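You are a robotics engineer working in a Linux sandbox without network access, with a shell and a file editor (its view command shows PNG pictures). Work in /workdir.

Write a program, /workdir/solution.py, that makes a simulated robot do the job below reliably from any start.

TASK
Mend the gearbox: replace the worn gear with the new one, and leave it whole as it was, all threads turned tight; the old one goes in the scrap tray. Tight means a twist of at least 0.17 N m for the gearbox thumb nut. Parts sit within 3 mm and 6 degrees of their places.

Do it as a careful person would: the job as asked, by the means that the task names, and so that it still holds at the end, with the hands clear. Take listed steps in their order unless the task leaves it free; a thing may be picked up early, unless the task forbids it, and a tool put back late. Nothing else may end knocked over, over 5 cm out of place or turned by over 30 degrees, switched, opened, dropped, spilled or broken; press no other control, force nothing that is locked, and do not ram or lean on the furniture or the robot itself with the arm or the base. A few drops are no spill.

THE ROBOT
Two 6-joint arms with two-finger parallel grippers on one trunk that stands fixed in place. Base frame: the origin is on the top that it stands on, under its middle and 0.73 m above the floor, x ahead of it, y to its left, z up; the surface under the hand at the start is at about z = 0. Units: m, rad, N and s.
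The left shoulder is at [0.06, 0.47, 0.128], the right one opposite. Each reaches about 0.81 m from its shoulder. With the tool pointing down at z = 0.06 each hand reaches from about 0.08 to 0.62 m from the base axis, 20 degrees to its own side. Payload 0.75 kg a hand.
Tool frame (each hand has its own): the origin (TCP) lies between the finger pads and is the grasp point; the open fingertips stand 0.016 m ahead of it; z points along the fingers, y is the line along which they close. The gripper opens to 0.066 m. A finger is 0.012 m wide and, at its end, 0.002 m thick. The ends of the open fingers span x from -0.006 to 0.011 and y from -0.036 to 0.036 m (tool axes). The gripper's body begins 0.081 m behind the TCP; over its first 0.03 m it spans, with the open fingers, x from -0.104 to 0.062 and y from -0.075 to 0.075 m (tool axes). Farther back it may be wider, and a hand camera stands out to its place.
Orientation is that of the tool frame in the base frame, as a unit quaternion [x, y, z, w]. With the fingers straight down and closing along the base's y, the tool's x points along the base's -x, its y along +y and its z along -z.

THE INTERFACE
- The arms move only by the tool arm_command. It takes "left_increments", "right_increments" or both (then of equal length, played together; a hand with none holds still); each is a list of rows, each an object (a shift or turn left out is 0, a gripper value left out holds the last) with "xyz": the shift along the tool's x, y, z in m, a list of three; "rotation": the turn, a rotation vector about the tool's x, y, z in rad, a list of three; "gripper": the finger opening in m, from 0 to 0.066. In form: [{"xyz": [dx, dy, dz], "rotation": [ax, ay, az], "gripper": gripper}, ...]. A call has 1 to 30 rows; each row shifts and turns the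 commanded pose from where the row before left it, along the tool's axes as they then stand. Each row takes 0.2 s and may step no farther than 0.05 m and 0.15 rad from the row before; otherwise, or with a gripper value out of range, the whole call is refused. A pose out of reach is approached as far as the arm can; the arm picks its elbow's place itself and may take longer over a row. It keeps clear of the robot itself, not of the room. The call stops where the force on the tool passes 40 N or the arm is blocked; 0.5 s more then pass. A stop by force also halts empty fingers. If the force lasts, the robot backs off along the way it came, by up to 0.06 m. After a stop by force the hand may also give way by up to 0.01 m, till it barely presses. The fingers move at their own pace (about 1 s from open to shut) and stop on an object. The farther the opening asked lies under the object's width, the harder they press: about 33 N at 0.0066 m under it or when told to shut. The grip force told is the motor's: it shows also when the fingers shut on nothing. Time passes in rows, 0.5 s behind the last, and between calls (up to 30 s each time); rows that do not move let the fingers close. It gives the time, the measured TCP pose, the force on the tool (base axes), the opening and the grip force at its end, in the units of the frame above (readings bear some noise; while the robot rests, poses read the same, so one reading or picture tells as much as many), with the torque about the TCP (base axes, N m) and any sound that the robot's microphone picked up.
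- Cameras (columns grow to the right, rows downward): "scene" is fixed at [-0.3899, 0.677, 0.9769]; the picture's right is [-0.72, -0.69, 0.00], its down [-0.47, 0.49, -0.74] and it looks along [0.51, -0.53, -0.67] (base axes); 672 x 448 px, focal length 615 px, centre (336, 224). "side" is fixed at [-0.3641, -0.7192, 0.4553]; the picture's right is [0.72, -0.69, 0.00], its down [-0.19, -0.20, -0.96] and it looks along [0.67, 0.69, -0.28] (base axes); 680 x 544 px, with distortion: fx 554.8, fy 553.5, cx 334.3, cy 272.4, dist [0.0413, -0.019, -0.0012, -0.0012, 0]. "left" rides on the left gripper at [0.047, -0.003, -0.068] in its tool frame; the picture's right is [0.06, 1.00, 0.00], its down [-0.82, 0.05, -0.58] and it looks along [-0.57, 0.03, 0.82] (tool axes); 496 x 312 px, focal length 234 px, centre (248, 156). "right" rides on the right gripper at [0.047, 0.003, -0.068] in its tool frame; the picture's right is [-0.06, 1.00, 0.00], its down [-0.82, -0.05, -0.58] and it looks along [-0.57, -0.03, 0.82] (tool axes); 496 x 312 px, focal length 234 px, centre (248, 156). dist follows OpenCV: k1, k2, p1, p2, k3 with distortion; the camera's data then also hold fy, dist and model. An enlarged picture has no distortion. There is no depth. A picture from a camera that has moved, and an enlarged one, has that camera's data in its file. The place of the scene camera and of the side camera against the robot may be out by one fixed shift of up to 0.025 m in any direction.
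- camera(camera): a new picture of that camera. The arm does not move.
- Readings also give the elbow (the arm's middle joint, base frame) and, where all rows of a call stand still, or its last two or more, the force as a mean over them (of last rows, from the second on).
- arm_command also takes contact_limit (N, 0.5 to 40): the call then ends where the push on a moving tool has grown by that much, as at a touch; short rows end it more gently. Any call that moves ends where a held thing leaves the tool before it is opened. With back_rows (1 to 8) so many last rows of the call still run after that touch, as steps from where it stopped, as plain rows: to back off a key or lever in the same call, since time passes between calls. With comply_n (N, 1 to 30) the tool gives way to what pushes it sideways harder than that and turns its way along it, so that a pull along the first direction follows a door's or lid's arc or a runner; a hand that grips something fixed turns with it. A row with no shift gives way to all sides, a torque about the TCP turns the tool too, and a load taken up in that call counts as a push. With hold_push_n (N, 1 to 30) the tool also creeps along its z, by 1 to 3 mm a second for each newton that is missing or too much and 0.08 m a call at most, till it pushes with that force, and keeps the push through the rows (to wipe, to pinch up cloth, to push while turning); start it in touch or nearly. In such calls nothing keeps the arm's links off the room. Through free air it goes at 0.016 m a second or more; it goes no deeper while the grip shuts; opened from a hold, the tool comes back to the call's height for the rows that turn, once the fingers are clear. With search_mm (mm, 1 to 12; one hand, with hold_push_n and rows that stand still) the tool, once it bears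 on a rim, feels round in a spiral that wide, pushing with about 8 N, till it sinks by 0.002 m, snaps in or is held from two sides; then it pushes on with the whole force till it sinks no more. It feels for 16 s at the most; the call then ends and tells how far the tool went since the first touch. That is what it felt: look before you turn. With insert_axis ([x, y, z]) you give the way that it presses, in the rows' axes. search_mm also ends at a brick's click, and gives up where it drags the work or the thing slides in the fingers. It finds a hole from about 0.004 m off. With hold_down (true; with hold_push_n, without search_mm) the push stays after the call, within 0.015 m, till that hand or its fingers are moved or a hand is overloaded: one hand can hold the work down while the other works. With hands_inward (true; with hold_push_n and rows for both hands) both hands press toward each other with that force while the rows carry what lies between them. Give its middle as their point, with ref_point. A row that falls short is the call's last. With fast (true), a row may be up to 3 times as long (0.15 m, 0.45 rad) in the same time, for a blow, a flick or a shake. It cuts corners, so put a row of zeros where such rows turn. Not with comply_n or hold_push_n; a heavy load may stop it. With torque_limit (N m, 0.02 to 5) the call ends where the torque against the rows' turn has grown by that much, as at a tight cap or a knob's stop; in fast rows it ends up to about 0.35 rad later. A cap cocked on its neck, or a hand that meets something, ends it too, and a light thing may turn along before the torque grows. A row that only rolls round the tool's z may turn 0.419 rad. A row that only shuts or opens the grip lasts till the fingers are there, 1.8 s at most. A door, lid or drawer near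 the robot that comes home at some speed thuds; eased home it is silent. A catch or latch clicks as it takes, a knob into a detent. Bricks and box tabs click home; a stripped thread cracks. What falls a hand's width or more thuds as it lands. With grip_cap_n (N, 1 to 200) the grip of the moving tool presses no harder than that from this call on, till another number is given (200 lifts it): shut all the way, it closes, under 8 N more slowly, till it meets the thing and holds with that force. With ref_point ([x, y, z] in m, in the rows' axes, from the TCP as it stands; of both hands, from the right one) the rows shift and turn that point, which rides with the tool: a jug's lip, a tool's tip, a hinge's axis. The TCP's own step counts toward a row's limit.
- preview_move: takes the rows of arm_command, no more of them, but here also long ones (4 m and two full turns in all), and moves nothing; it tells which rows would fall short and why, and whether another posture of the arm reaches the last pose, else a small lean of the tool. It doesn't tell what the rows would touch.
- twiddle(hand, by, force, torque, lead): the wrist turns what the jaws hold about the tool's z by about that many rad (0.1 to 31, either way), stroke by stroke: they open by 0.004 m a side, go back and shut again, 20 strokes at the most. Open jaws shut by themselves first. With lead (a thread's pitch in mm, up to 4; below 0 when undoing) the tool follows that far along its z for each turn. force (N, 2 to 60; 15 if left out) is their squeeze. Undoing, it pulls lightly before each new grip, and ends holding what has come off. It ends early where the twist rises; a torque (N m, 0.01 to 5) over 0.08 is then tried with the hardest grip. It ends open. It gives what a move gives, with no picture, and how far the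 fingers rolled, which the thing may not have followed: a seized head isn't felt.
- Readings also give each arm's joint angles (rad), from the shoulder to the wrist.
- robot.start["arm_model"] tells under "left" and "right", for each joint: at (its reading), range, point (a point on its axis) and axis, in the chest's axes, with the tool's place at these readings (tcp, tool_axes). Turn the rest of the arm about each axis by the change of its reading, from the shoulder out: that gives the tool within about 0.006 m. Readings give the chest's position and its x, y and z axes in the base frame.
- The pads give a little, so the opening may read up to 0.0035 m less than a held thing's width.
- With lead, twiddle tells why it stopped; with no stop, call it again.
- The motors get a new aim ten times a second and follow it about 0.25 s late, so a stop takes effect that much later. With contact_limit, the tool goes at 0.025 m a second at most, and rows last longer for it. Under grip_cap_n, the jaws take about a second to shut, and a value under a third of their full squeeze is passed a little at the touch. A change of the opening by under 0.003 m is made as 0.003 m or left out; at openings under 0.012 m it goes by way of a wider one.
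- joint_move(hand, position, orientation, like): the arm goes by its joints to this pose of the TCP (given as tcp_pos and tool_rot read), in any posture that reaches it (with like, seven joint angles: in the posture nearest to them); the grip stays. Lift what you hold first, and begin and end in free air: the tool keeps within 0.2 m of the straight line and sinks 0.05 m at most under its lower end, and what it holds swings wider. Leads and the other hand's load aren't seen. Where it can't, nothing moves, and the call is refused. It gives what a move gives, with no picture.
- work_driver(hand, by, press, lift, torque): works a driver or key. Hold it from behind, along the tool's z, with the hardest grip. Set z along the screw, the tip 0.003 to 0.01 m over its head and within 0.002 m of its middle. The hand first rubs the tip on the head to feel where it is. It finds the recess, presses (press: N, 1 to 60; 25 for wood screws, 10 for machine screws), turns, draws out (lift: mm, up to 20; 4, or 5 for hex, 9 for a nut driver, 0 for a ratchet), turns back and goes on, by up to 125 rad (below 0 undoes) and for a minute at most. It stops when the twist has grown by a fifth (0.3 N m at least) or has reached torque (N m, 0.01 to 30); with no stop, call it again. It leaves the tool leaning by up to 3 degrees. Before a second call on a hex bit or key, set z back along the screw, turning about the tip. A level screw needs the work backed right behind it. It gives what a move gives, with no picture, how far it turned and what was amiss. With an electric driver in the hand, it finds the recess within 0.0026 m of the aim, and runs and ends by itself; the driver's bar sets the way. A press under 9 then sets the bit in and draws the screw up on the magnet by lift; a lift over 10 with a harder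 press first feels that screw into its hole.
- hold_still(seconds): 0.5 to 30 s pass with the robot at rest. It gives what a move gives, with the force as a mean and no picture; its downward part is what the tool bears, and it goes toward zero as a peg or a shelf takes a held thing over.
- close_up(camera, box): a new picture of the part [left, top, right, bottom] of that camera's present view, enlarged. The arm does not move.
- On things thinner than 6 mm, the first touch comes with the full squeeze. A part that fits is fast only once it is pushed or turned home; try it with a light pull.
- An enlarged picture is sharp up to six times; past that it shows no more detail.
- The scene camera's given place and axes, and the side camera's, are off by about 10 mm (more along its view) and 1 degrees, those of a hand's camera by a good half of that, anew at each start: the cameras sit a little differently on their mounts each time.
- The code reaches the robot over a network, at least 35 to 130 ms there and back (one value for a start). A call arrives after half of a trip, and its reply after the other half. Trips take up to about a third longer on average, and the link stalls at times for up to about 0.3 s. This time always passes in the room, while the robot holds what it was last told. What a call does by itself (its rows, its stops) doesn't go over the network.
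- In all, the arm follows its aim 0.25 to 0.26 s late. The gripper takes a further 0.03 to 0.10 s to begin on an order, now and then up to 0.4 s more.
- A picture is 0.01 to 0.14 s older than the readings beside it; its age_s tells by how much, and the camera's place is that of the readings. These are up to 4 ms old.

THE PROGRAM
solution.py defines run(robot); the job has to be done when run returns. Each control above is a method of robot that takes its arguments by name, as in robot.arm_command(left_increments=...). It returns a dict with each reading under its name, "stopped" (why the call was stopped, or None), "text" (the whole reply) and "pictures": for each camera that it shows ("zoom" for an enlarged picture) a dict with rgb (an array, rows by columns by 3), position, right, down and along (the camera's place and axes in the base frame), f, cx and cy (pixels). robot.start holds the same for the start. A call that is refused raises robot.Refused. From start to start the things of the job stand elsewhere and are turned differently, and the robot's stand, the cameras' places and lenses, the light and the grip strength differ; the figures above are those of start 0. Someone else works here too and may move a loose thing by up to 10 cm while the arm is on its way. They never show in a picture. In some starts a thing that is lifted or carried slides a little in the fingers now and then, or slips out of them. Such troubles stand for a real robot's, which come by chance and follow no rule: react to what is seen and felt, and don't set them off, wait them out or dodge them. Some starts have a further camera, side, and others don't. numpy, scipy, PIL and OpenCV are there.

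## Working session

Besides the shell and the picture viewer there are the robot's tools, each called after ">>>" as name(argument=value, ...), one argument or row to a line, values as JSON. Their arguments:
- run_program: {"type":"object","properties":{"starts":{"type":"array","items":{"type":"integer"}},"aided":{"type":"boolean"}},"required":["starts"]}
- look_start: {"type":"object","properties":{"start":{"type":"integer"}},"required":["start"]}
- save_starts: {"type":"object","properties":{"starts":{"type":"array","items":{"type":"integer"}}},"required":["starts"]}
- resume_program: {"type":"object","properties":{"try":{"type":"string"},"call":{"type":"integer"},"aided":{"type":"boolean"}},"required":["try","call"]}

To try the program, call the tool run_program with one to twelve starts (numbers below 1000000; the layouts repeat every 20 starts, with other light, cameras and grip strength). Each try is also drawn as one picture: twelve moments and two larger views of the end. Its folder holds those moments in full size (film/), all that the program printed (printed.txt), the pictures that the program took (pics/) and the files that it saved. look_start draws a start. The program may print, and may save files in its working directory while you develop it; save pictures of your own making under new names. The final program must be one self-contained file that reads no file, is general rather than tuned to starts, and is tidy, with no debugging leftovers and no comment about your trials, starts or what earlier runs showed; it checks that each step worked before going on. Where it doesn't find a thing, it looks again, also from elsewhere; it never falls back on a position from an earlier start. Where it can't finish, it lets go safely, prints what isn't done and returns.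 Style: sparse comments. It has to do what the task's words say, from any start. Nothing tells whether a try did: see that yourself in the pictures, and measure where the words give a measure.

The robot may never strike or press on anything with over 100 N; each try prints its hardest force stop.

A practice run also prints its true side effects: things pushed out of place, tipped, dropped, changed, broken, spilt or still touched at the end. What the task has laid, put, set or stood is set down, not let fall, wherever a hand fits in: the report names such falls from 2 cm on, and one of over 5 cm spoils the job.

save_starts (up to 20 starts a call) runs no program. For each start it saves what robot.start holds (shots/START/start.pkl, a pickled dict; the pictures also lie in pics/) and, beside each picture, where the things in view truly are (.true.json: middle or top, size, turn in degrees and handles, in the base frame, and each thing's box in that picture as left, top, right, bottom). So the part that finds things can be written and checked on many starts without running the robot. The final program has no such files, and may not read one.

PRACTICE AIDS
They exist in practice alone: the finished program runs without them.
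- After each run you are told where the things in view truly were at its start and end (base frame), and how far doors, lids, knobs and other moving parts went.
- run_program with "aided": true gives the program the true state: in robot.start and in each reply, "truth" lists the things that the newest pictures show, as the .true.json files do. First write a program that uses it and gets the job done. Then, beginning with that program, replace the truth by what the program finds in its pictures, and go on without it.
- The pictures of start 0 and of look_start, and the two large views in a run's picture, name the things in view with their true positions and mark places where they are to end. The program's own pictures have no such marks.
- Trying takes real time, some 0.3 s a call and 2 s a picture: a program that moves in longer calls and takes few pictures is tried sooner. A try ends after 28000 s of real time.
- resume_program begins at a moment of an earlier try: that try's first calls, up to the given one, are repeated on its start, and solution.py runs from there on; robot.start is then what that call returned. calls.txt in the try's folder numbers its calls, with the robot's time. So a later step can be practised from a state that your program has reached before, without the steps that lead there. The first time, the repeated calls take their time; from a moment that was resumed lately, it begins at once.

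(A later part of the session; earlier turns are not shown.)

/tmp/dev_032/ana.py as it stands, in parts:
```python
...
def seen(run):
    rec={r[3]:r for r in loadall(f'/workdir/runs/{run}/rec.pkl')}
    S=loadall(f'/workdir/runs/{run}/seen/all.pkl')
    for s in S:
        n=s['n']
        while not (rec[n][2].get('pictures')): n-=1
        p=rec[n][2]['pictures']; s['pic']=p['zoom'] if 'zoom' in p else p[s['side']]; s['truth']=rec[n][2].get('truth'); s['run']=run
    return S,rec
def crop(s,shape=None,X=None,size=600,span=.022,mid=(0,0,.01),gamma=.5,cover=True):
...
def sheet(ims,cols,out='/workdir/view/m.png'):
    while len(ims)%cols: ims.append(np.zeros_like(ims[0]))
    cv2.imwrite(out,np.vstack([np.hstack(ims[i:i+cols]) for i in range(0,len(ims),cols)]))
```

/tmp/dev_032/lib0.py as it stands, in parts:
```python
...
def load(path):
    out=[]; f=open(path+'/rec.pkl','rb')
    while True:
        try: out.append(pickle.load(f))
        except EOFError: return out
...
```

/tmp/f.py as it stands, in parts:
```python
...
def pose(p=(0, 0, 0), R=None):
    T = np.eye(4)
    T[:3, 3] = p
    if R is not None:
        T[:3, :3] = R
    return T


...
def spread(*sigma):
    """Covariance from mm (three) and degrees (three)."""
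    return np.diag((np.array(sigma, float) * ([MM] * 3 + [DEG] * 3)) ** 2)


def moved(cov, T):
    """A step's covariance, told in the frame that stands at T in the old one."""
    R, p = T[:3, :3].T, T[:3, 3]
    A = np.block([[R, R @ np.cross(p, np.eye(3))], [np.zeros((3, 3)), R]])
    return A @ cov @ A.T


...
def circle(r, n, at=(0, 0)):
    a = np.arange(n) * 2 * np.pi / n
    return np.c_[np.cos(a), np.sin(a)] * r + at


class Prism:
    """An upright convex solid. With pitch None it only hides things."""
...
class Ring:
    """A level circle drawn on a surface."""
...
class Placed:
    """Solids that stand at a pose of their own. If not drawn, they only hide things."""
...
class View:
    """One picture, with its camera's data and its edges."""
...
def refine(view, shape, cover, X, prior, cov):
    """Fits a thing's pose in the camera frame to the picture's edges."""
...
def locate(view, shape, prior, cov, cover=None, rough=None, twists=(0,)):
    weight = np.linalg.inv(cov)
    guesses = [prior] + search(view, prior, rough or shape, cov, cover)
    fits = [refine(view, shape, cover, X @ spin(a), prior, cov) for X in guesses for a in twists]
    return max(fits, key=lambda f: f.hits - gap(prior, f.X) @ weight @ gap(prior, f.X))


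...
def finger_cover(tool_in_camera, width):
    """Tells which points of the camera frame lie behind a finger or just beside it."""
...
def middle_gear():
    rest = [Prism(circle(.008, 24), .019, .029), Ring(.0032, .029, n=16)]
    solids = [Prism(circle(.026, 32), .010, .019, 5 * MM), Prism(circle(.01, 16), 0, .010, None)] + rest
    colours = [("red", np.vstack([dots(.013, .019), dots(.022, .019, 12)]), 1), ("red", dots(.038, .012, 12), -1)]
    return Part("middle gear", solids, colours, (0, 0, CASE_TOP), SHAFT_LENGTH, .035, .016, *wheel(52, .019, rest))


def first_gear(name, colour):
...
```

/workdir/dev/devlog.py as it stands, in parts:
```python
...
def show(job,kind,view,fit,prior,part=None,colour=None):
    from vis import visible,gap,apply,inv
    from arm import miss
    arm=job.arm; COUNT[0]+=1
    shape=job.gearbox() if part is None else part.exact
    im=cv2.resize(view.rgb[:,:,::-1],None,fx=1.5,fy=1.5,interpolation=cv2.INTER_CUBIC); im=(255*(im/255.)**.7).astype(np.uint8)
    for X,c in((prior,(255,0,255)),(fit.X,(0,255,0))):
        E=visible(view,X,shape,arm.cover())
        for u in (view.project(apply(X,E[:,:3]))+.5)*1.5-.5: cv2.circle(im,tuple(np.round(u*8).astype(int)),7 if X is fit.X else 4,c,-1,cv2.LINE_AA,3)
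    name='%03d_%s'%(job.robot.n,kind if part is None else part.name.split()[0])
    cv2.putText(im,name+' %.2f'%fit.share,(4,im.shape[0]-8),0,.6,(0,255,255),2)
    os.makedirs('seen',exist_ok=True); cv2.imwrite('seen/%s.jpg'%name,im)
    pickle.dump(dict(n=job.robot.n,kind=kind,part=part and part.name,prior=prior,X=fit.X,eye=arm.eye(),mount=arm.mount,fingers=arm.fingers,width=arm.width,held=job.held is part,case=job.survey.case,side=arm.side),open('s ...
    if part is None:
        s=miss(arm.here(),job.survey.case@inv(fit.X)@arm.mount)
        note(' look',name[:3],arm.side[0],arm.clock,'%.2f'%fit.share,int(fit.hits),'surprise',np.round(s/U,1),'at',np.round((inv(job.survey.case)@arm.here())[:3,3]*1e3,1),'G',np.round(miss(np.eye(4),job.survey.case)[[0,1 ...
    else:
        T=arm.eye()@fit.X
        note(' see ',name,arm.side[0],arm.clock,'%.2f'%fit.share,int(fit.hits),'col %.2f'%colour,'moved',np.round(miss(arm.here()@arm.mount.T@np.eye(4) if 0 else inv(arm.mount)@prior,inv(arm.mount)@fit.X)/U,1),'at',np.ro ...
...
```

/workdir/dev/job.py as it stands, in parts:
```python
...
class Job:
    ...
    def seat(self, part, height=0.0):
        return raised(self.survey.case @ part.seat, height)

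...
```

```bash
cd /workdir; grep -v -E "went|settle" runs/036_start219/log.txt | sed -n '/STEP 6/,/STEP 7/p' | cut -c1-175 | sed 's/surprise//; s/moved//' | head -90
```

```text
=== STEP 6 fit the new gear call 171 clock 304.2 real 624
 see  174_new r 311.4 0.76 144 col 1.00  [ 4.2  1.   2.3 -0.4  0.9  0.7] at [ 412.  -144.    10.9] tilt 1.0 [([0.414, -0.144, 0.019], 0)]
 see  177_new r 314.6 0.59 88 col 0.98  [ 0.3  0.4 -0.2 -0.5  0.9 -0.3] at [ 411.7 -143.9   11.1] tilt 1.0 [([0.414, -0.144, 0.019], 0)]
GRIP new gear 321.9 0.0173 [-0.7 -0.8  0.6  2.1 -3.1  0.7]
 see  186_new r 329.1 0.49 60 col 0.71  [ 0.3  0.1  0.2 -0.1  0.9  0.3] at [194.3 -53.3  31.3] tilt 0.8 [([0.197, -0.055, 0.04], 1)]
 see  188_new r 331.1 0.55 68 col 0.77  [-0.   0.1 -0.2 -0.3 -0.3 -0.1] at [195.1 -50.8  10.3] tilt 0.5 [([0.198, -0.053, 0.019], 0)]
LAY new gear 331.1 [ 0.193 -0.052  0.009] short 1.5 [1.5 3.4 6.7]
 see  191_new r 333.8 0.77 147 col 1.00  [-0.1 -0.3  0.3 -0.   0.1  0.2] at [195.4 -50.6  10.1] tilt 0.4 [([0.198, -0.053, 0.019], 0)]
 see  194_new l 344.9 0.81 155 col 1.00  [ 2.5  1.5 -0.3 -0.6 -0.3  0.6] at [196.9 -48.2  10.4] tilt 0.6 [([0.198, -0.053, 0.019], 0)]
 see  196_new l 347.4 0.76 114 col 0.94  [ 0.1 -0.7  0.1 -0.6 -0.3 -0. ] at [196.  -48.1  10.2] tilt 0.6 [([0.198, -0.053, 0.019], 0)]
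GRIP new gear 353.6 0.0173 [-0.3 -0.5 -0.4 15.5 -3.  -1.1]
 look 204 l 358.3 0.52 111  [-0.6  1.9  1.3 -0.4 -0.   0.2] at [ -0.8  37.2 119.9] G [273.7  37.6  -0.2] m [ 1.   0.3  0.  -0. ]
 see  205_new l 358.3 0.76 92 col 0.85  [-0.1  0.2 -0.2 -0.2 -0.6  0. ] at [272.   76.3  95.4] tilt 0.7 [([0.274, 0.071, 0.104], 1)]
HOLD new gear [0.3 0.2 0.2] 1.2
 look 207 l 360.6 0.52 112  [ 0.1 -1.7 -0.1  0.4 -0.1 -0. ] at [ -0.7  36.1 112.1] G [273.7  37.4  -0.2] m [ 1.   0.3  0.  -0. ]
 see  208_new l 360.6 0.77 92 col 0.85  [-0. -0.  0. -0.  0. -0.] at [272.9  73.5  86.4] tilt 0.1 [([0.275, 0.069, 0.095], 1)]
ENTER new gear 36.2 [ 0.2 -1.8  9. ]
 look 215 l 369.6 0.55 114  [ 0.4 -0.5 -0.3  0.   0.1  0. ] at [  0.2  34.4 122.3] G [273.7  37.5  -0.2] m [ 1.   0.3  0.  -0. ]
 see  216_new l 369.6 0.76 91 col 0.86  [ 1.6 -0.2 -0.5  0.6  5.5 -0. ] at [273.5  74.   97. ] tilt 5.6 [([0.276, 0.068, 0.105], 6)]
HOLD new gear [ 1.9 -0.1 -0.3] 5.1
 look 218 l 372.0 0.51 108  [-0.1 -0.6  0.6  0.2 -0.  -0.1] at [ -0.4  35.2 107.3] G [273.4  37.7  -0.3] m [ 1.   0.3  0.  -0. ]
 see  219_new l 372.0 0.77 92 col 0.86  [-0.  -0.   0.   0.2  0.1  0. ] at [272.9  72.2  82.4] tilt 0.3 [([0.275, 0.068, 0.091], 1)]
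ENTER new gear 36.1 [-1.   1.2  5.2]
 look 228 l 383.7 0.56 115  [-0.2  0.5  0.2 -0.   0.1 -0. ] at [ -0.5  38.4 122.1] G [273.5  37.7  -0.3] m [ 1.   0.3  0.  -0. ]
 see  229_new l 383.7 0.73 87 col 0.87  [ 1.1 -0.1 -0.4  0.4  4.  -0.1] at [272.9  76.9  97.2] tilt 4.0 [([0.275, 0.072, 0.106], 5)]
HOLD new gear [ 3.  -0.2 -0.7] 9.2
 see  231_new l 388.4 0.68 83 col 0.83  [ 0.1  0.  -0.   0.2  0.3  0. ] at [364.5  37.8  28.7] tilt 0.3 [([0.368, 0.035, 0.038], 1)]
 see  233_new l 390.4 0.74 90 col 0.84  [-0.1 -0.   0.1  0.  -0.   0. ] at [365.   36.1   9.7] tilt 0.3 [([0.368, 0.033, 0.019], 1)]
LAY new gear 390.4 [0.364 0.037 0.009] short 0.8 [-0.2 -2.2  1.7]
 see  236_new l 393.2 0.80 154 col 1.00  [ 0.1  0.9  0.1 -0.6 -0.2  0.1] at [365.9  36.2   9.6] tilt 0.9 [([0.368, 0.033, 0.019], 0)]
TROUBLE 393.2 the new gear slid in the fingers
 see  240_new l 398.8 0.81 156 col 1.00  [ 0.1  0.  -0.6 -0.2 -0.3 -0.1] at [365.6  36.5  10.2] tilt 0.3 [([0.368, 0.033, 0.019], 0)]
 see  242_new l 401.3 0.75 109 col 1.00  [-0.2 -0.   0.  -0.2 -0.3  0.1] at [365.5  36.4  10.1] tilt 0.4 [([0.368, 0.033, 0.019], 0)]
GRIP new gear 408.4 0.0173 [ -0.4   1.   -0.3  -1.1 -10.9   0. ]
 look 251 l 412.7 0.57 117  [ 0.3  0.2 -0.1 -0.1  0.1 -0. ] at [  1.2  33.1 122. ] G [273.8  37.5  -0.3] m [ 1.   0.3  0.  -0. ]
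 see  252_new l 412.7 0.76 91 col 0.85  [-0.1 -0.1 -0.3 -0.1 -0.6  0.2] at [275.3  70.8  96.4] tilt 0.7 [([0.277, 0.067, 0.105], 0)]
HOLD new gear [ 0.6 -0.1  0. ] 0.1
 look 254 l 415.2 0.54 122  [ 0.3 -0.4 -0.1  0.1  0.1 -0.2] at [  0.1  37.3 109.5] G [273.7  37.5  -0.3] m [ 1.   0.3  0.  -0. ]
 see  255_new l 415.2 0.76 91 col 0.86  [ 0.   0.  -0.1 -0.1  0.  -0. ] at [274.   75.2  84. ] tilt 0.1 [([0.276, 0.071, 0.092], 1)]
ENTER new gear 36.8 [-1.5  3.7  4.5]
 look 262 l 424.2 0.58 124  [ 0.2  1.4  0.2 -0.2  0.1 -0.1] at [  1.7  37.7 123.9] G [273.7  37.5  -0.2] m [ 1.   0.3  0.  -0. ]
 see  263_new l 424.2 0.74 89 col 0.86  [ 0.7 -0.1 -0.2  0.2  2.5 -0.1] at [275.3  76.8  98.7] tilt 2.6 [([0.277, 0.072, 0.107], 3)]
HOLD new gear [ 1.3 -0.2 -0.2] 2.6
 look 265 l 426.5 0.56 119  [-0.  -0.8  0.2  0.1  0.   0.1] at [ -1.3  35.4 108.6] G [273.7  37.   -0.2] m [ 1.   0.3  0.  -0. ]
 see  266_new l 426.5 0.76 91 col 0.85  [ 0.  -0.  -0.1  0.   0.   0. ] at [272.4  72.3  83.5] tilt 0.1 [([0.274, 0.068, 0.092], 1)]
ENTER new gear 36.4 [ 2.  -3.1  9.7]
 look 271 l 433.1 0.55 111  [-0.1  0.3  0.1 -0.1  0.   0.1] at [  0.2  36.7 121. ] G [273.7  37.1  -0.2] m [ 1.   0.3  0.  -0. ]
 see  272_new l 433.1 0.72 88 col 0.87  [ 1.5 -0.  -0.5  0.2  5.7 -0.1] at [273.8  75.6  96.1] tilt 5.8 [([0.276, 0.07, 0.104], 6)]
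HOLD new gear [ 2.9 -0.2 -0.7] 8.4
 see  274_new l 437.5 0.66 80 col 0.83  [ 0.1 -0.   0.   0.1  0.3  0. ] at [364.   35.9  30.8] tilt 0.3 [([0.367, 0.033, 0.039], 1)]
 see  276_new l 439.5 0.72 87 col 0.84  [-0.1  0.1 -0.  -0.3 -0.1 -0. ] at [364.3  34.5   9.8] tilt 0.8 [([0.367, 0.031, 0.019], 0)]
LAY new gear 439.5 [0.364 0.036 0.009] short 1.1 [ 2.8 -4.7  4.6]
 see  279_new l 442.3 0.81 150 col 1.00  [ 1.6  7.4 -0.1  0.   0.1  1.2] at [371.6  36.    9.8] tilt 0.8 [([0.374, 0.033, 0.019], 0)]
TROUBLE 442.3 the new gear slid in the fingers
 see  283_new l 447.8 0.81 155 col 1.00  [-0.3 -0.3 -0.6 -0.2 -0.3 -0.1] at [371.1  35.8  10.4] tilt 0.3 [([0.374, 0.033, 0.019], 0)]
 see  285_new l 450.2 0.73 104 col 1.00  [-0.1  0.2  0.  -0.2 -0.3  0. ] at [371.2  35.9  10.4] tilt 0.3 [([0.374, 0.033, 0.019], 0)]
GRIP new gear 452.8 0.0173 [-0.4  0.  -0.4  0.2 -5.4  3.1]
 look 290 l 457.2 0.53 113  [ 0.3  0.4 -0.4 -0.3 -0.  -0.1] at [ -4.1  38.6 118.8] G [273.7  37.   -0.3] m [ 1.   0.3  0.  -0. ]
 see  291_new l 457.2 0.76 92 col 0.85  [-0.1 -0.1 -0.1 -0.1 -0.7 -0.1] at [269.6  76.1  92.8] tilt 0.4 [([0.272, 0.072, 0.101], 1)]
HOLD new gear [ 0.4 -0.1  0.3] 0.4
 look 293 l 459.4 0.54 112  [-0.3  0.1  0.1 -0.   0.  -0.1] at [  1.9  34.9 113.7] G [273.6  37.   -0.2] m [ 1.   0.3  0.  -0. ]
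 see  294_new l 459.4 0.79 95 col 0.86  [ 0.  -0.  -0.1 -0.   0.  -0. ] at [275.5  72.1  88. ] tilt 0.9 [([0.277, 0.068, 0.096], 0)]
ENTER new gear 36.4 [ 1.2 -3.  12.5]
 look 303 l 470.6 0.60 122  [ 0.1 -0.1 -0.4 -0.1  0.1  0.1] at [  0.5  32.  123.4] G [273.7  37.   -0.2] m [ 1.   0.3  0.  -0. ]
 see  304_new l 470.6 0.74 88 col 0.87  [ 1.7 -0.1 -0.5  0.4  6.1 -0.4] at [274.   71.2  97.9] tilt 5.9 [([0.276, 0.066, 0.106], 7)]
HOLD new gear [ 2.1 -0.2 -0.2] 5.8
 look 306 l 472.9 0.53 109  [ 0.2  0.1  0.3  0.1  0.1 -0.1] at [  0.4  35.6 107.3] G [273.6  36.9  -0.3] m [ 1.   0.3  0.  -0. ]
 see  307_new l 472.9 0.74 89 col 0.87  [ 0.  -0.   0.   0.1  0.1  0. ] at [274.1  72.1  82.1] tilt 0.2 [([0.276, 0.068, 0.09], 1)]
ENTER new gear 36.2 [ 0.1 -1.  12.6]
 look 314 l 481.8 0.54 111  [-0.4  0.3 -0.1 -0.1 -0.   0.1] at [ -1.8  40.4 122.4] G [273.6  36.9  -0.2] m [ 1.   0.3  0.  -0. ]
 see  315_new l 481.8 0.74 90 col 0.87  [ 1.  -0.  -0.4  0.   3.9 -0.2] at [271.8  78.2  97.2] tilt 4.3 [([0.274, 0.073, 0.105], 5)]
HOLD new gear [ 3.2 -0.3 -0.5] 9.8
 see  317_new l 486.4 0.69 83 col 0.83  [ 0.1  0.  -0.   0.1  0.4 -0. ] at [366.3  36.5  27.7] tilt 0.6 [([0.369, 0.033, 0.037], 1)]
 see  319_new l 488.4 0.75 90 col 0.82  [-0.   0.1 -0.  -0.4 -0.   0. ] at [364.6  34.7   9.8] tilt 0.6 [([0.368, 0.032, 0.019], 0)]
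LAY new gear 488.4 [0.364 0.036 0.009] short 1.0 [ 1.6 -2.1  2.4]
 see  322_new l 491.1 0.81 154 col 1.00  [ 0.3  3.5  0.1 -0.2 -0.1 -0.2] at [368.   35.    9.7] tilt 0.8 [([0.371, 0.032, 0.019], 0)]
TROUBLE 491.1 the new gear slid in the fingers
 see  326_new l 496.6 0.81 155 col 1.00  [ 0.   0.1 -0.5 -0.1 -0.4 -0.2] at [367.9  35.1  10.2] tilt 0.4 [([0.371, 0.032, 0.019], 0)]
 see  328_new l 499.0 0.73 103 col 1.00  [-0.4 -0.2  0.1 -0.1 -0.4  0.1] at [367.7  34.9  10.2] tilt 0.4 [([0.371, 0.032, 0.019], 0)]
GRIP new gear 501.5 0.0173 [ 0.4 -0.9  0.4  3.8 -0.8  3.4]
 look 333 l 505.8 0.58 121  [-0.1 -1.8 -2.  -0.  -0.   0.1] at [  1.9  39.2 120.4] G [273.9  36.8  -0.3] m [ 1.   0.3  0.  -0. ]
 see  334_new l 505.8 0.75 89 col 0.81  [-0.1 -0.1 -0.4  0.  -0.5  0.2] at [275.8  74.6  94.4] tilt 0.3 [([0.278, 0.072, 0.104], 1)]
HOLD new gear [-0.5 -0.1 -0.9] 0.5
 look 336 l 508.0 0.52 107  [-0.1 -0.1 -0.2 -0.1 -0.2  0. ] at [ -2.   36.  110.1] G [274.   37.3  -0.4] m [ 1.   0.3  0.  -0. ]
 see  337_new l 508.0 0.75 89 col 0.81  [ 0.   0.  -0.  -0.   0.1 -0.1] at [272.3  72.9  85.5] tilt 0.4 [([0.274, 0.07, 0.095], 0)]
ENTER new gear 26.9 [-2.8  4.5 -1.8]
 look 346 l 520.2 0.56 151  [ 0.5 -0.4  0.   0.2  0.3 -0. ] at [-0.1 36.6 67.7] G [274.   37.3  -0.4] m [ 1.   0.3  0.  -0. ]
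 see  347_new l 520.2 0.72 85 col 0.74  [-0.2  0.   0.1 -0.1 -0.7  0.1] at [274.2  73.2  43. ] tilt 0.4 [([0.276, 0.071, 0.053], 0)]
SEAT new gear [ 0.2 -0.2 -0.2] 0.4 [ 2.7 -4.2  4.5]
=== STEP 7 fit the middle gear call 349 clock 523.7 real 1042
```

```bash
cd /workdir; python3 - <<'E'
import cv2,numpy as np
d='runs/036_start219/seen/'
ims=[cv2.imread(d+n+'.jpg') for n in ('207_look','208_new','346_look','347_new')]
cv2.imwrite('view/m.png',np.vstack([np.hstack(ims[:2]),np.hstack(ims[2:])]))
E
for b in 024 026 028 029 031 035 036; do grep -H "^ENTER" runs/${b}_*/log.txt; done | awk '{split($0,a,"ENTER "); split(a[2],w," "); name=w[1]; h=(name=="bridge")?w[2]:w[3]; lim=(name=="bridge")?12:(name=="thumb"?99:31.8); n[name]++; if(h>lim){m[name]++; print substr($1,6,12),name,h}} END{for(k in n) print k,n[k],m[k]}' | tr '\n' ';'
```

```text
024_start123 new 36.3;026_start125 new 36.4;026_start132 new 36.4;026_start139 new 34.1;028_start163 bridge 16.1;028_start163 bridge 15.9;028_start163 bridge 15.8;028_start164 new 34.9;028_start164 new 35.6;028_start165 middle 36.0;029_start172 new 35.6;029_start175 new 35.6;029_start180 new 35.6;031_start199 new 36.1;035_start209 middle 35.4;036_start219 new 36.2;036_start219 new 36.1;036_start219 new 36.8;036_start219 new 36.4;036_start219 new 36.4;036_start219 new 36.2;036_start221 new 36.6;new 90 17;thumb 146 ;middle 102 2;bridge 75 3;
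```

View /workdir/view/m.png

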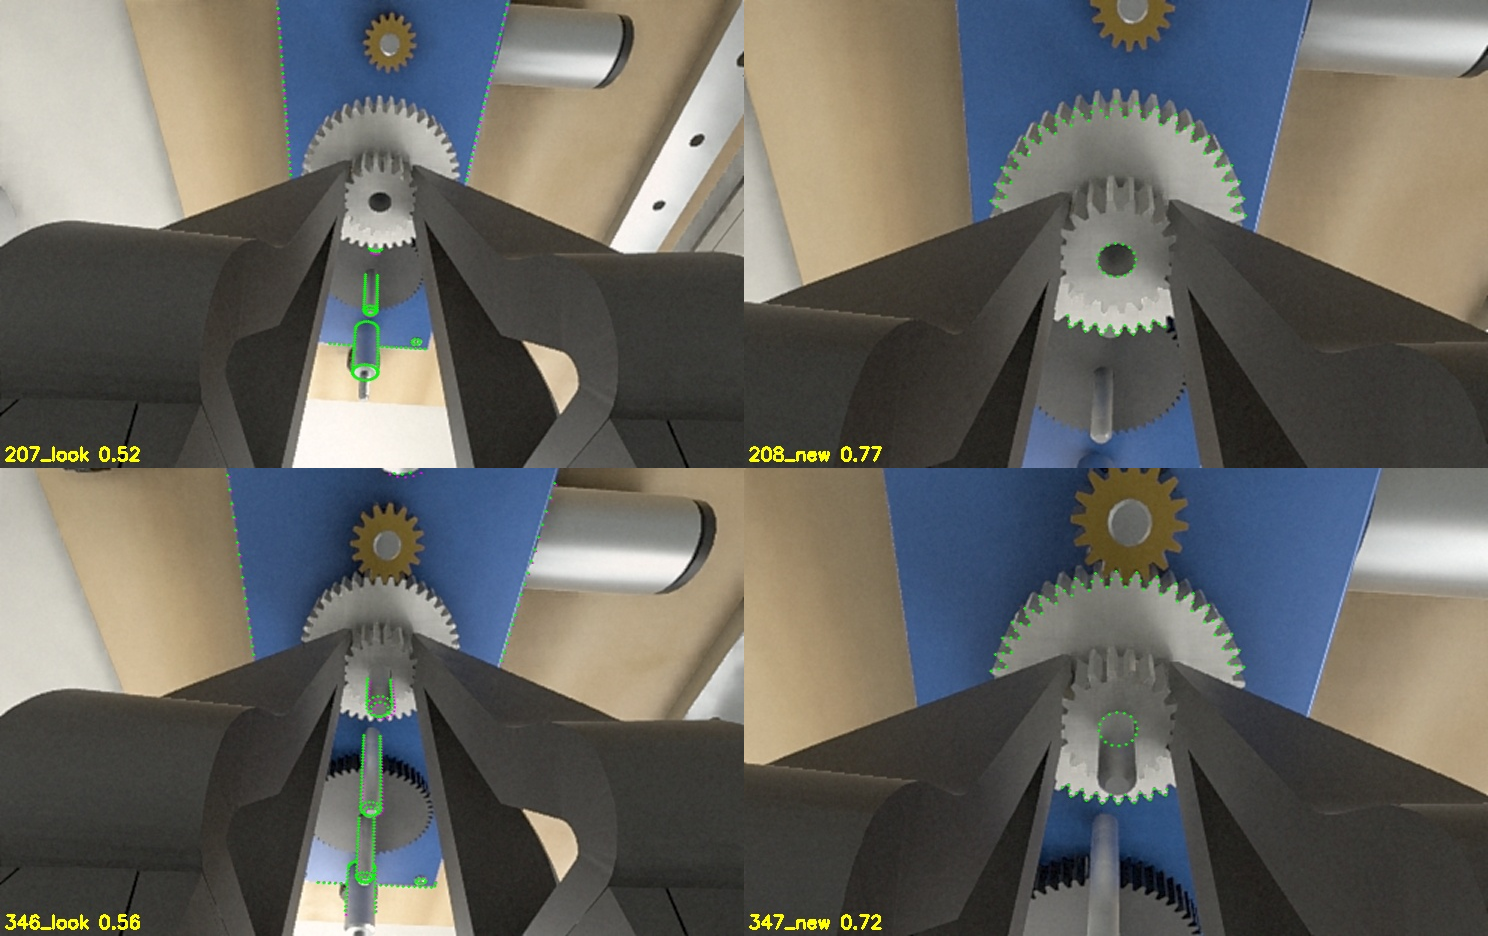

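```bash
cd /workdir; cat > /tmp/pin.py <<'E'
import sys,os,glob; sys.path.insert(0,'/workdir/dev'); os.chdir('/tmp')
from ana import *
out=[]
for d in sorted(glob.glob('/workdir/runs/0*_start*')):
    run=d.split('/')[-1]
    if run[:3] not in('024','026','028','029','031','036') or not os.path.exists(d+'/seen/all.pkl'): continue
    S,rec=seen(run); L=open(d+'/log.txt').read().split('\n')
    byn={}
    for s in S: byn.setdefault(s['n'],[]).append(s)
    look=see=None; step=None
    for l in L:
        w=l.split()
        if not w: continue
        if w[0]=='===': step=int(w[2])
        if w[0]=='look': look=[s for s in byn[int(w[1])] if s['kind']=='look'][0]
        if w[0]=='see': see=[s for s in byn[int(w[1][:3])] if s['kind']=='see'][-1]
        if w[0] in('ENTER','SEAT') and w[1] in('new','middle','bridge'):
            out.append(dict(run=run,what=w[0],part=w[1],line=l,look=look,see=see))
pickle.dump(out,open('/tmp/enter.pkl','wb')); print(len(out))
E
python3 /tmp/pin.py; cat > /tmp/pin2.py <<'E'
import sys,os,glob; sys.path.insert(0,'/workdir/dev'); os.chdir('/tmp')
from ana import *
E=pickle.load(open('/tmp/enter.pkl','rb'))
ims=[]
for e in [e for e in E if e['what']=='SEAT' and e['part']!='bridge'][:60:5]:
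    ims.append(crop(e['look'],[Ring(.003,.053,(0,.066))],size=360,span=.014,mid=(0,.066,.053),gamma=.8,cover=False))
sheet(ims,4)
E
python3 /tmp/pin2.py
```

```text
454
```

View /workdir/view/m.png

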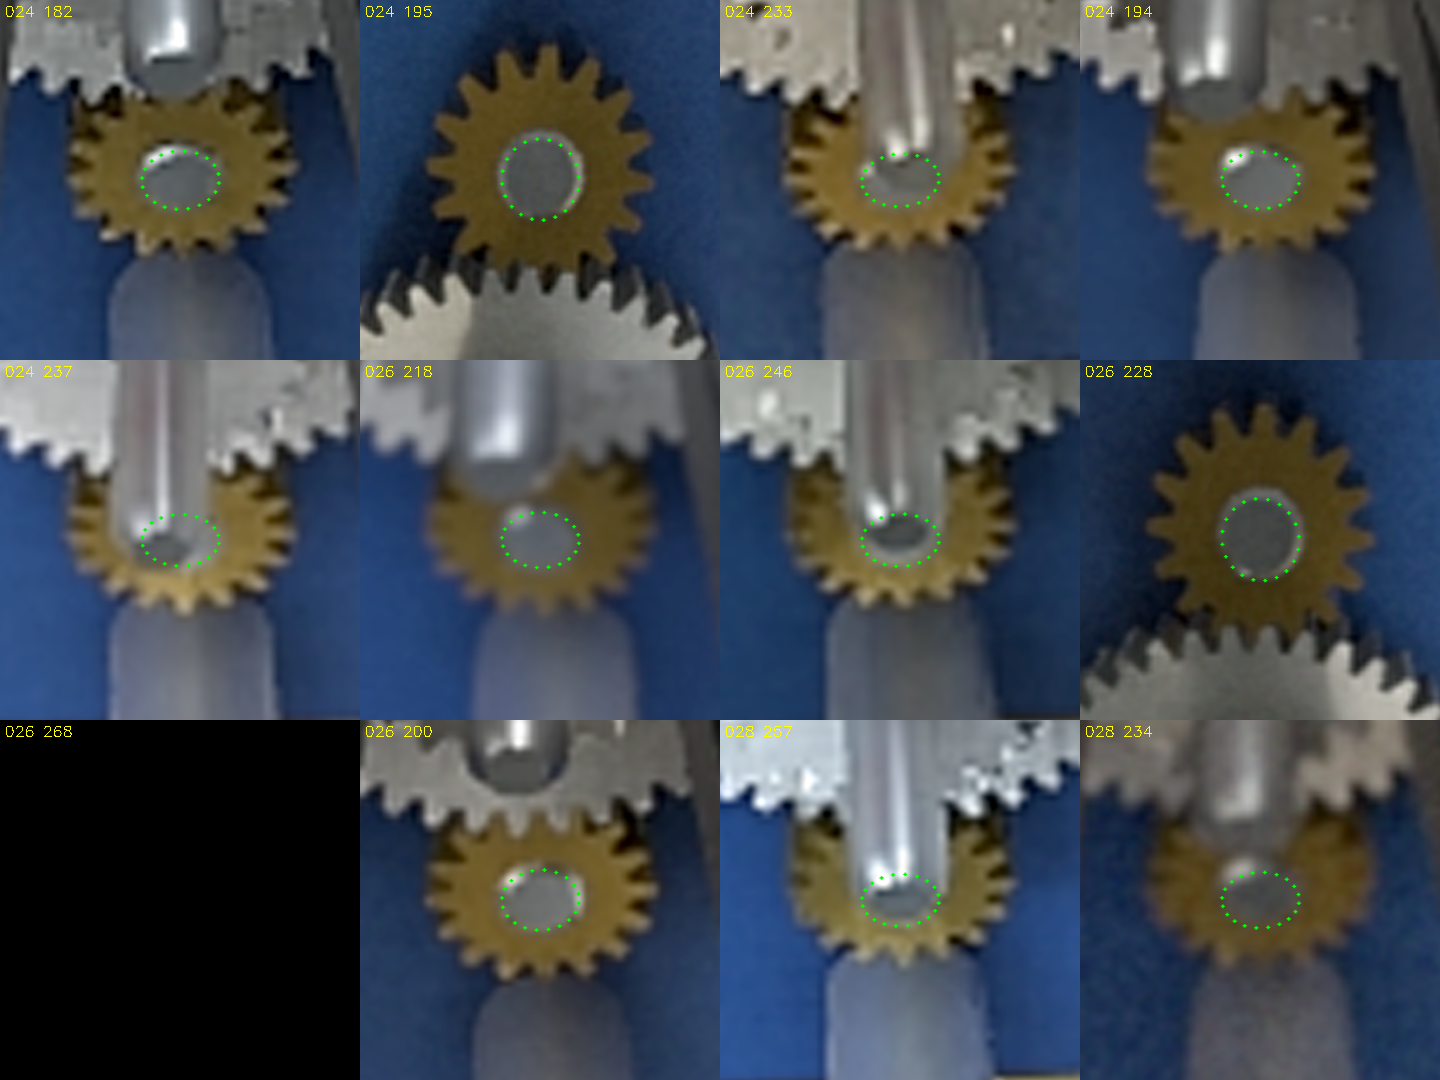

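```bash
cd /workdir; cat > /tmp/pin3.py <<'E'
import sys,os,glob; sys.path.insert(0,'/workdir/dev'); os.chdir('/tmp')
from ana import *
E=pickle.load(open('/tmp/enter.pkl','rb'))
new=first_gear('new gear','white'); mid=middle_gear()
def shape(e,extra):
    l=e['look']; s=CASE+[OUTPUT_GEAR]+extra
    held=new if e['part']=='new' else mid
    if e['part']=='middle': s=s+[Placed(new.seat,new.solids,False)]
    return s+[Placed(inv(l['X'])@e['see']['X'],held.solids,False)]
def off(e,extra):
    l=e['look']; v=l.setdefault('v',None) or View(l['pic']); l['v']=v
    if extra is None: X=l['X']
    else: X=refine(v,shape(e,extra),finger_cover(l['fingers'],l['width']),l['X'],l['X'],moved(spread(3,3,3,1,1,1),inv(l['mount'])@l['X'])).X
    T=inv(X)@e['see']['X']; seat=(new if e['part']=='new' else mid).seat
    return (T[:3,3]-seat[:3,3])*1e3
V={'none':[], 'ring':[Ring(.0032,.0525,(0,.066),24)],'prism':[Prism(circle(.003,24,(0,.066)),.0522,.053,1*MM)]}
for what in('SEAT','ENTER'):
  for part in('new','middle'):
    for side in('left','right'):
        Q=[e for e in E if e['what']==what and e['part']==part and e['look']['side']==side]
        base=np.array([off(e,None) for e in Q])
        print(what,part,side,len(Q),'logged',np.round(base.mean(0),2),np.round(base.std(0),2))
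        for k,x in V.items():
            O=np.array([off(e,x) for e in Q]); D=O-base
            if what=='SEAT': print('    ',k,np.round(O.mean(0),2),np.round(O.std(0),2))
            else:
                m=np.array([float(e['line'].split()[3])>31.8 for e in Q])
                print('    ',k,'hit',np.round(D[~m].mean(0),2),np.round(D[~m].std(0),2),'miss',m.sum(),np.round(D[m][:,1],1))
E
python3 /tmp/pin3.py
```

```text
SEAT new left 19 logged [0.06 0.55 0.35] [0.16 0.64 1.23]
     none [0.05 0.5  0.33] [0.16 0.66 1.23]
     ring [0.05 0.01 0.2 ] [0.16 0.25 1.23]
     prism [ 0.05 -0.07  0.16] [0.17 0.33 1.23]
SEAT new right 54 logged [ 0.11 -0.1   0.56] [0.21 0.34 0.33]
     none [ 0.11 -0.12  0.55] [0.21 0.37 0.34]
     ring [ 0.1  -0.14  0.54] [0.21 0.34 0.34]
     prism [ 0.1  -0.06  0.59] [0.21 0.32 0.32]
SEAT middle left 14 logged [0.11 0.37 0.01] [0.14 0.32 0.24]
     none [0.11 0.41 0.03] [0.14 0.33 0.24]
     ring [0.11 0.41 0.03] [0.14 0.33 0.24]
     prism [0.11 0.41 0.03] [0.14 0.33 0.24]
SEAT middle right 57 logged [ 0.11 -0.13  0.13] [0.23 0.43 0.21]
     none [ 0.11 -0.14  0.13] [0.23 0.44 0.21]
     ring [ 0.11 -0.16  0.1 ] [0.23 0.44 0.2 ]
     prism [ 0.1  -0.14  0.13] [0.23 0.44 0.2 ]
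ENTER new left 31 logged [-0.01 -0.18 41.23] [0.91 1.05 2.41]
     none hit [0.   0.36 0.08] [0.1  0.69 0.16] miss 12 [-0.   1.   0.4  0.   0.3 -0.1  0.7  1.7 -0.6  0.9 -0.6 -0. ]
     ring hit [ 0.06 -0.55 -0.24] [0.1  0.76 0.31] miss 12 [ 0.  -0.6 -2.2  2.4 -2.1 -0.8 -1.  -1.5 -1.3 -1.6 -2.1 -2.1]
     prism hit [ 0.08 -0.75 -0.35] [0.13 0.8  0.35] miss 12 [-0.1 -0.8 -2.   2.3 -2.4 -1.2 -1.3 -2.  -1.6 -1.9 -2.4 -2.7]
ENTER new right 59 logged [ 0.1  -0.3  38.76] [0.73 1.05 1.43]
     none hit [ 0.    0.01 -0.02] [0.02 0.11 0.12] miss 5 [0.1 0.  0.5 0.  0. ]
     ring hit [ 0.    0.01 -0.02] [0.02 0.11 0.12] miss 5 [0.1 0.  0.5 0.  0. ]
     prism hit [ 0.    0.01 -0.02] [0.02 0.11 0.12] miss 5 [0.1 0.  0.5 0.  0. ]
ENTER middle left 15 logged [ 0.49  0.03 38.8 ] [0.74 0.55 1.04]
     none hit [-0.02 -0.02  0.04] [0.04 0.05 0.03] miss 0 []
     ring hit [-0.02 -0.02  0.04] [0.04 0.05 0.03] miss 0 []
     prism hit [-0.02 -0.02  0.04] [0.04 0.05 0.03] miss 0 []
ENTER middle right 58 logged [-0.07 -0.41 39.07] [0.69 0.74 1.32]
     none hit [ 0.   -0.01  0.05] [0.05 0.04 0.06] miss 1 [-0.]
     ring hit [0.   0.01 0.04] [0.05 0.13 0.06] miss 1 [-0.]
     prism hit [0.   0.01 0.05] [0.05 0.16 0.07] miss 1 [-0.]
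```

```bash
cd /workdir; grep -H "^ look" runs/0{24,26,28,29,31,36}_*/log.txt | awk '$7>12{print $6,$7,substr($1,6,12),$3}' | sort -n | head -40 | tr '\n' ';'; echo; grep -h "^ look" runs/0{24,26,28,29,31,36}_*/log.txt | wc -l; cat > /tmp/neg.py <<'E'
import sys,os,glob; sys.path.insert(0,'/workdir/dev'); os.chdir('/tmp')
from ana import *
E=pickle.load(open('/tmp/enter.pkl','rb')); rng=np.random.default_rng(0)
new=first_gear('new gear','white'); mid=middle_gear(); out=[]
for e in E[::7]:
    if e['part']=='bridge': continue
    l=e['look']; v=View(l['pic']); held=new if e['part']=='new' else mid
    a=rng.uniform(0,6.28); d=rng.uniform(.015,.08); X=l['X']@pose((d*np.cos(a),d*np.sin(a),0))
    s=CASE+[OUTPUT_GEAR,Placed(inv(X)@e['see']['X'],held.solids,False)]
    f=locate(v,s,X,moved(spread(2.5,2.5,2.5,1,1,1),inv(l['mount'])@X),finger_cover(l['fingers'],l['width']))
    out.append(round(f.share,2))
print(sorted(out))
E
python3 /tmp/neg.py
```

```text
0.32 96 026_start130 385;0.33 100 026_start130 337;0.34 102 026_start130 241;0.34 102 026_start130 449;0.34 34 028_start162 037;0.34 87 036_start220 218;0.35 104 026_start130 193;0.35 104 026_start130 289;0.35 105 026_start130 145;0.36 35 028_start162 051;0.36 91 036_start220 240;0.37 101 026_start130 141;0.37 146 026_start130 143;0.37 18 036_start223 029;0.38 100 026_start140 213;0.40 103 028_start130 239;0.40 116 026_start140 141;0.40 158 026_start130 286;0.41 104 026_start140 238;0.41 113 029_start170 205;0.41 118 029_start170 132;0.41 172 026_start130 238;0.42 104 029_start180 250;0.42 109 029_start170 228;0.42 114 029_start179 204;0.42 116 029_start175 254;0.42 121 036_start220 131;0.42 134 026_start140 156;0.42 144 036_start225 156;0.42 156 028_start130 157;0.42 171 026_start130 382;0.42 176 036_start220 150;0.42 186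 031_start195 022;0.42 93 028_start160 230;0.43 113 029_start179 228;0.43 138 029_start173 162;0.43 149 029_start170 147;0.43 158 026_start130 334;0.43 91 036_start220 192;0.43 99 028_start130 205;
3770
[np.float64(0.0), np.float64(0.01), np.float64(0.01), np.float64(0.03), np.float64(0.03), np.float64(0.04), np.float64(0.06), np.float64(0.07), np.float64(0.07), np.float64(0.07), np.float64(0.08), np.float64(0.08), np.float64(0.08), np.float64(0.09), np.float64(0.09), np.float64(0.09), np.float64(0.1), np.float64(0.1), np.float64(0.1), np.float64(0.11), np.float64(0.11), np.float64(0.12), np.float64(0.13), np.float64(0.16), np.float64(0.17), np.float64(0.17), np.float64(0.17), np.float64(0.18), np.float64(0.2), np.float64(0.21), np.float64(0.22), np.float64(0.24), np.float64(0.25), np.float64(0.27), np.float64(0.29), np.float64(0.31), np.float64(0.32), np.float64(0.33), np.float64(0.58), np.float64(0.65), np.float64(0.71)]
```

```bash
cd /workdir; ls; ls dev; wc -l dev/*.py; cat dev/ed.py; cat dev/build.py
```

```text
dev
pics
runs
shots
solution.py
start0
view
__pycache__
a1.py
ana.py
arm.py
arm_v1.py
build.py
cogfit.py
devlog.py
drops.py
dv.py
ed.py
fcheck.py
final_032.py
fing.py
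fingers.pkl
fric.py
fstat.py
ftest.py
ftest2.py
gb.py
gearviews.pkl
harness.py
jd.py
jdata.py
job.py
job0.py
jstudy.py
kit.py
lib0.py
mock.py
mos.py
moves.py
nutfit.py
nuttest.py
off.py
old
shapes0.py
slips.py
summ.py
t2.py
t3.py
t4.py
t_find.py
tab.py
vis.py
     9 dev/a1.py
    28 dev/ana.py
   342 dev/arm.py
   217 dev/arm_v1.py
    31 dev/build.py
    52 dev/cogfit.py
    50 dev/devlog.py
    41 dev/drops.py
    15 dev/dv.py
     6 dev/ed.py
    23 dev/fcheck.py
  1587 dev/final_032.py
    71 dev/fing.py
    22 dev/fric.py
    27 dev/fstat.py
    18 dev/ftest.py
    24 dev/ftest2.py
    69 dev/gb.py
    27 dev/harness.py
    23 dev/jd.py
    26 dev/jdata.py
   777 dev/job.py
    74 dev/job0.py
    27 dev/jstudy.py
   120 dev/kit.py
    69 dev/lib0.py
    68 dev/mock.py
    14 dev/mos.py
    20 dev/moves.py
    24 dev/nutfit.py
    22 dev/nuttest.py
    16 dev/off.py
    12 dev/shapes0.py
    11 dev/slips.py
    23 dev/summ.py
    16 dev/t2.py
    20 dev/t3.py
    11 dev/t4.py
    14 dev/t_find.py
     9 dev/tab.py
   446 dev/vis.py
  4501 total
def sub(p,*pairs):
    s=open(p).read()
    for a,b in pairs:
        assert s.count(a)==1,(p,s.count(a),a)
        s=s.replace(a,b)
    open(p,'w').write(s)
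"""python3 dev/build.py final|dev"""
import sys,re,ast
if sys.argv[1]=='dev':
    open('/workdir/solution.py','w').write("import sys\nsys.path.insert(0,'/workdir/dev')\nfrom job import *\nimport job\nfrom devlog import Rec\ndef run(robot):\n    job.run(Rec(robot))\n"); sys.exit()
HEAD='''"""Mends the gearbox: nuts, bridge and middle gear off, worn gear to the tray, new gear on, all back and tight.

Things are found by fitting models of their edges to the hand cameras' pictures. The gearbox itself serves as
the reference against which each arm's readings are corrected.
"""
import cv2
import numpy as np
from scipy.linalg import block_diag
from scipy.spatial.transform import Rotation
'''
TITLES={'vis':'Geometry and vision','kit':'The things of the job','arm':'The arms','job':'The job'}
out=HEAD
for m,title in TITLES.items():
    s=open(f'/workdir/dev/{m}.py').read().split('#<\n',1)[1]
    L=[l for l in s.split('\n') if not re.match(r'\s*(note|show|checkpoint)\(',l)]
    out+='\n\n# ---- '+title+'\n\n'+'\n'.join(L).strip('\n')+'\n'
tree=ast.parse(out)
assert not re.search(r'\b(note|show|checkpoint|devlog|open)\(',out)
for f in ast.walk(tree):
    if isinstance(f,ast.FunctionDef):
        st={n.id for n in ast.walk(f) if isinstance(n,ast.Name) and isinstance(n.ctx,ast.Store)}|{a.arg for a in f.args.args}
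        ld={n.id for n in ast.walk(f) if isinstance(n,ast.Name) and isinstance(n.ctx,ast.Load)}
        if st-ld-{'_','self'}: print('unused in',f.name,st-ld-{'_','self'})
names=[n.name for n in ast.walk(tree) if isinstance(n,(ast.FunctionDef,ast.ClassDef))]+[t.id for n in tree.body if isinstance(n,ast.Assign) for x in n.targets for t in ast.walk(x) if isinstance(t,ast.Name)]
print('never used:',[n for n in set(names) if len(re.findall(r'\b%s\b'%n,out))<2])
print('long lines:',[i+1 for i,l in enumerate(out.split('\n')) if len(l)>120], 'lines',out.count('\n'))
open(sys.argv[2] if len(sys.argv)>2 else '/workdir/solution.py','w').write(out)
```

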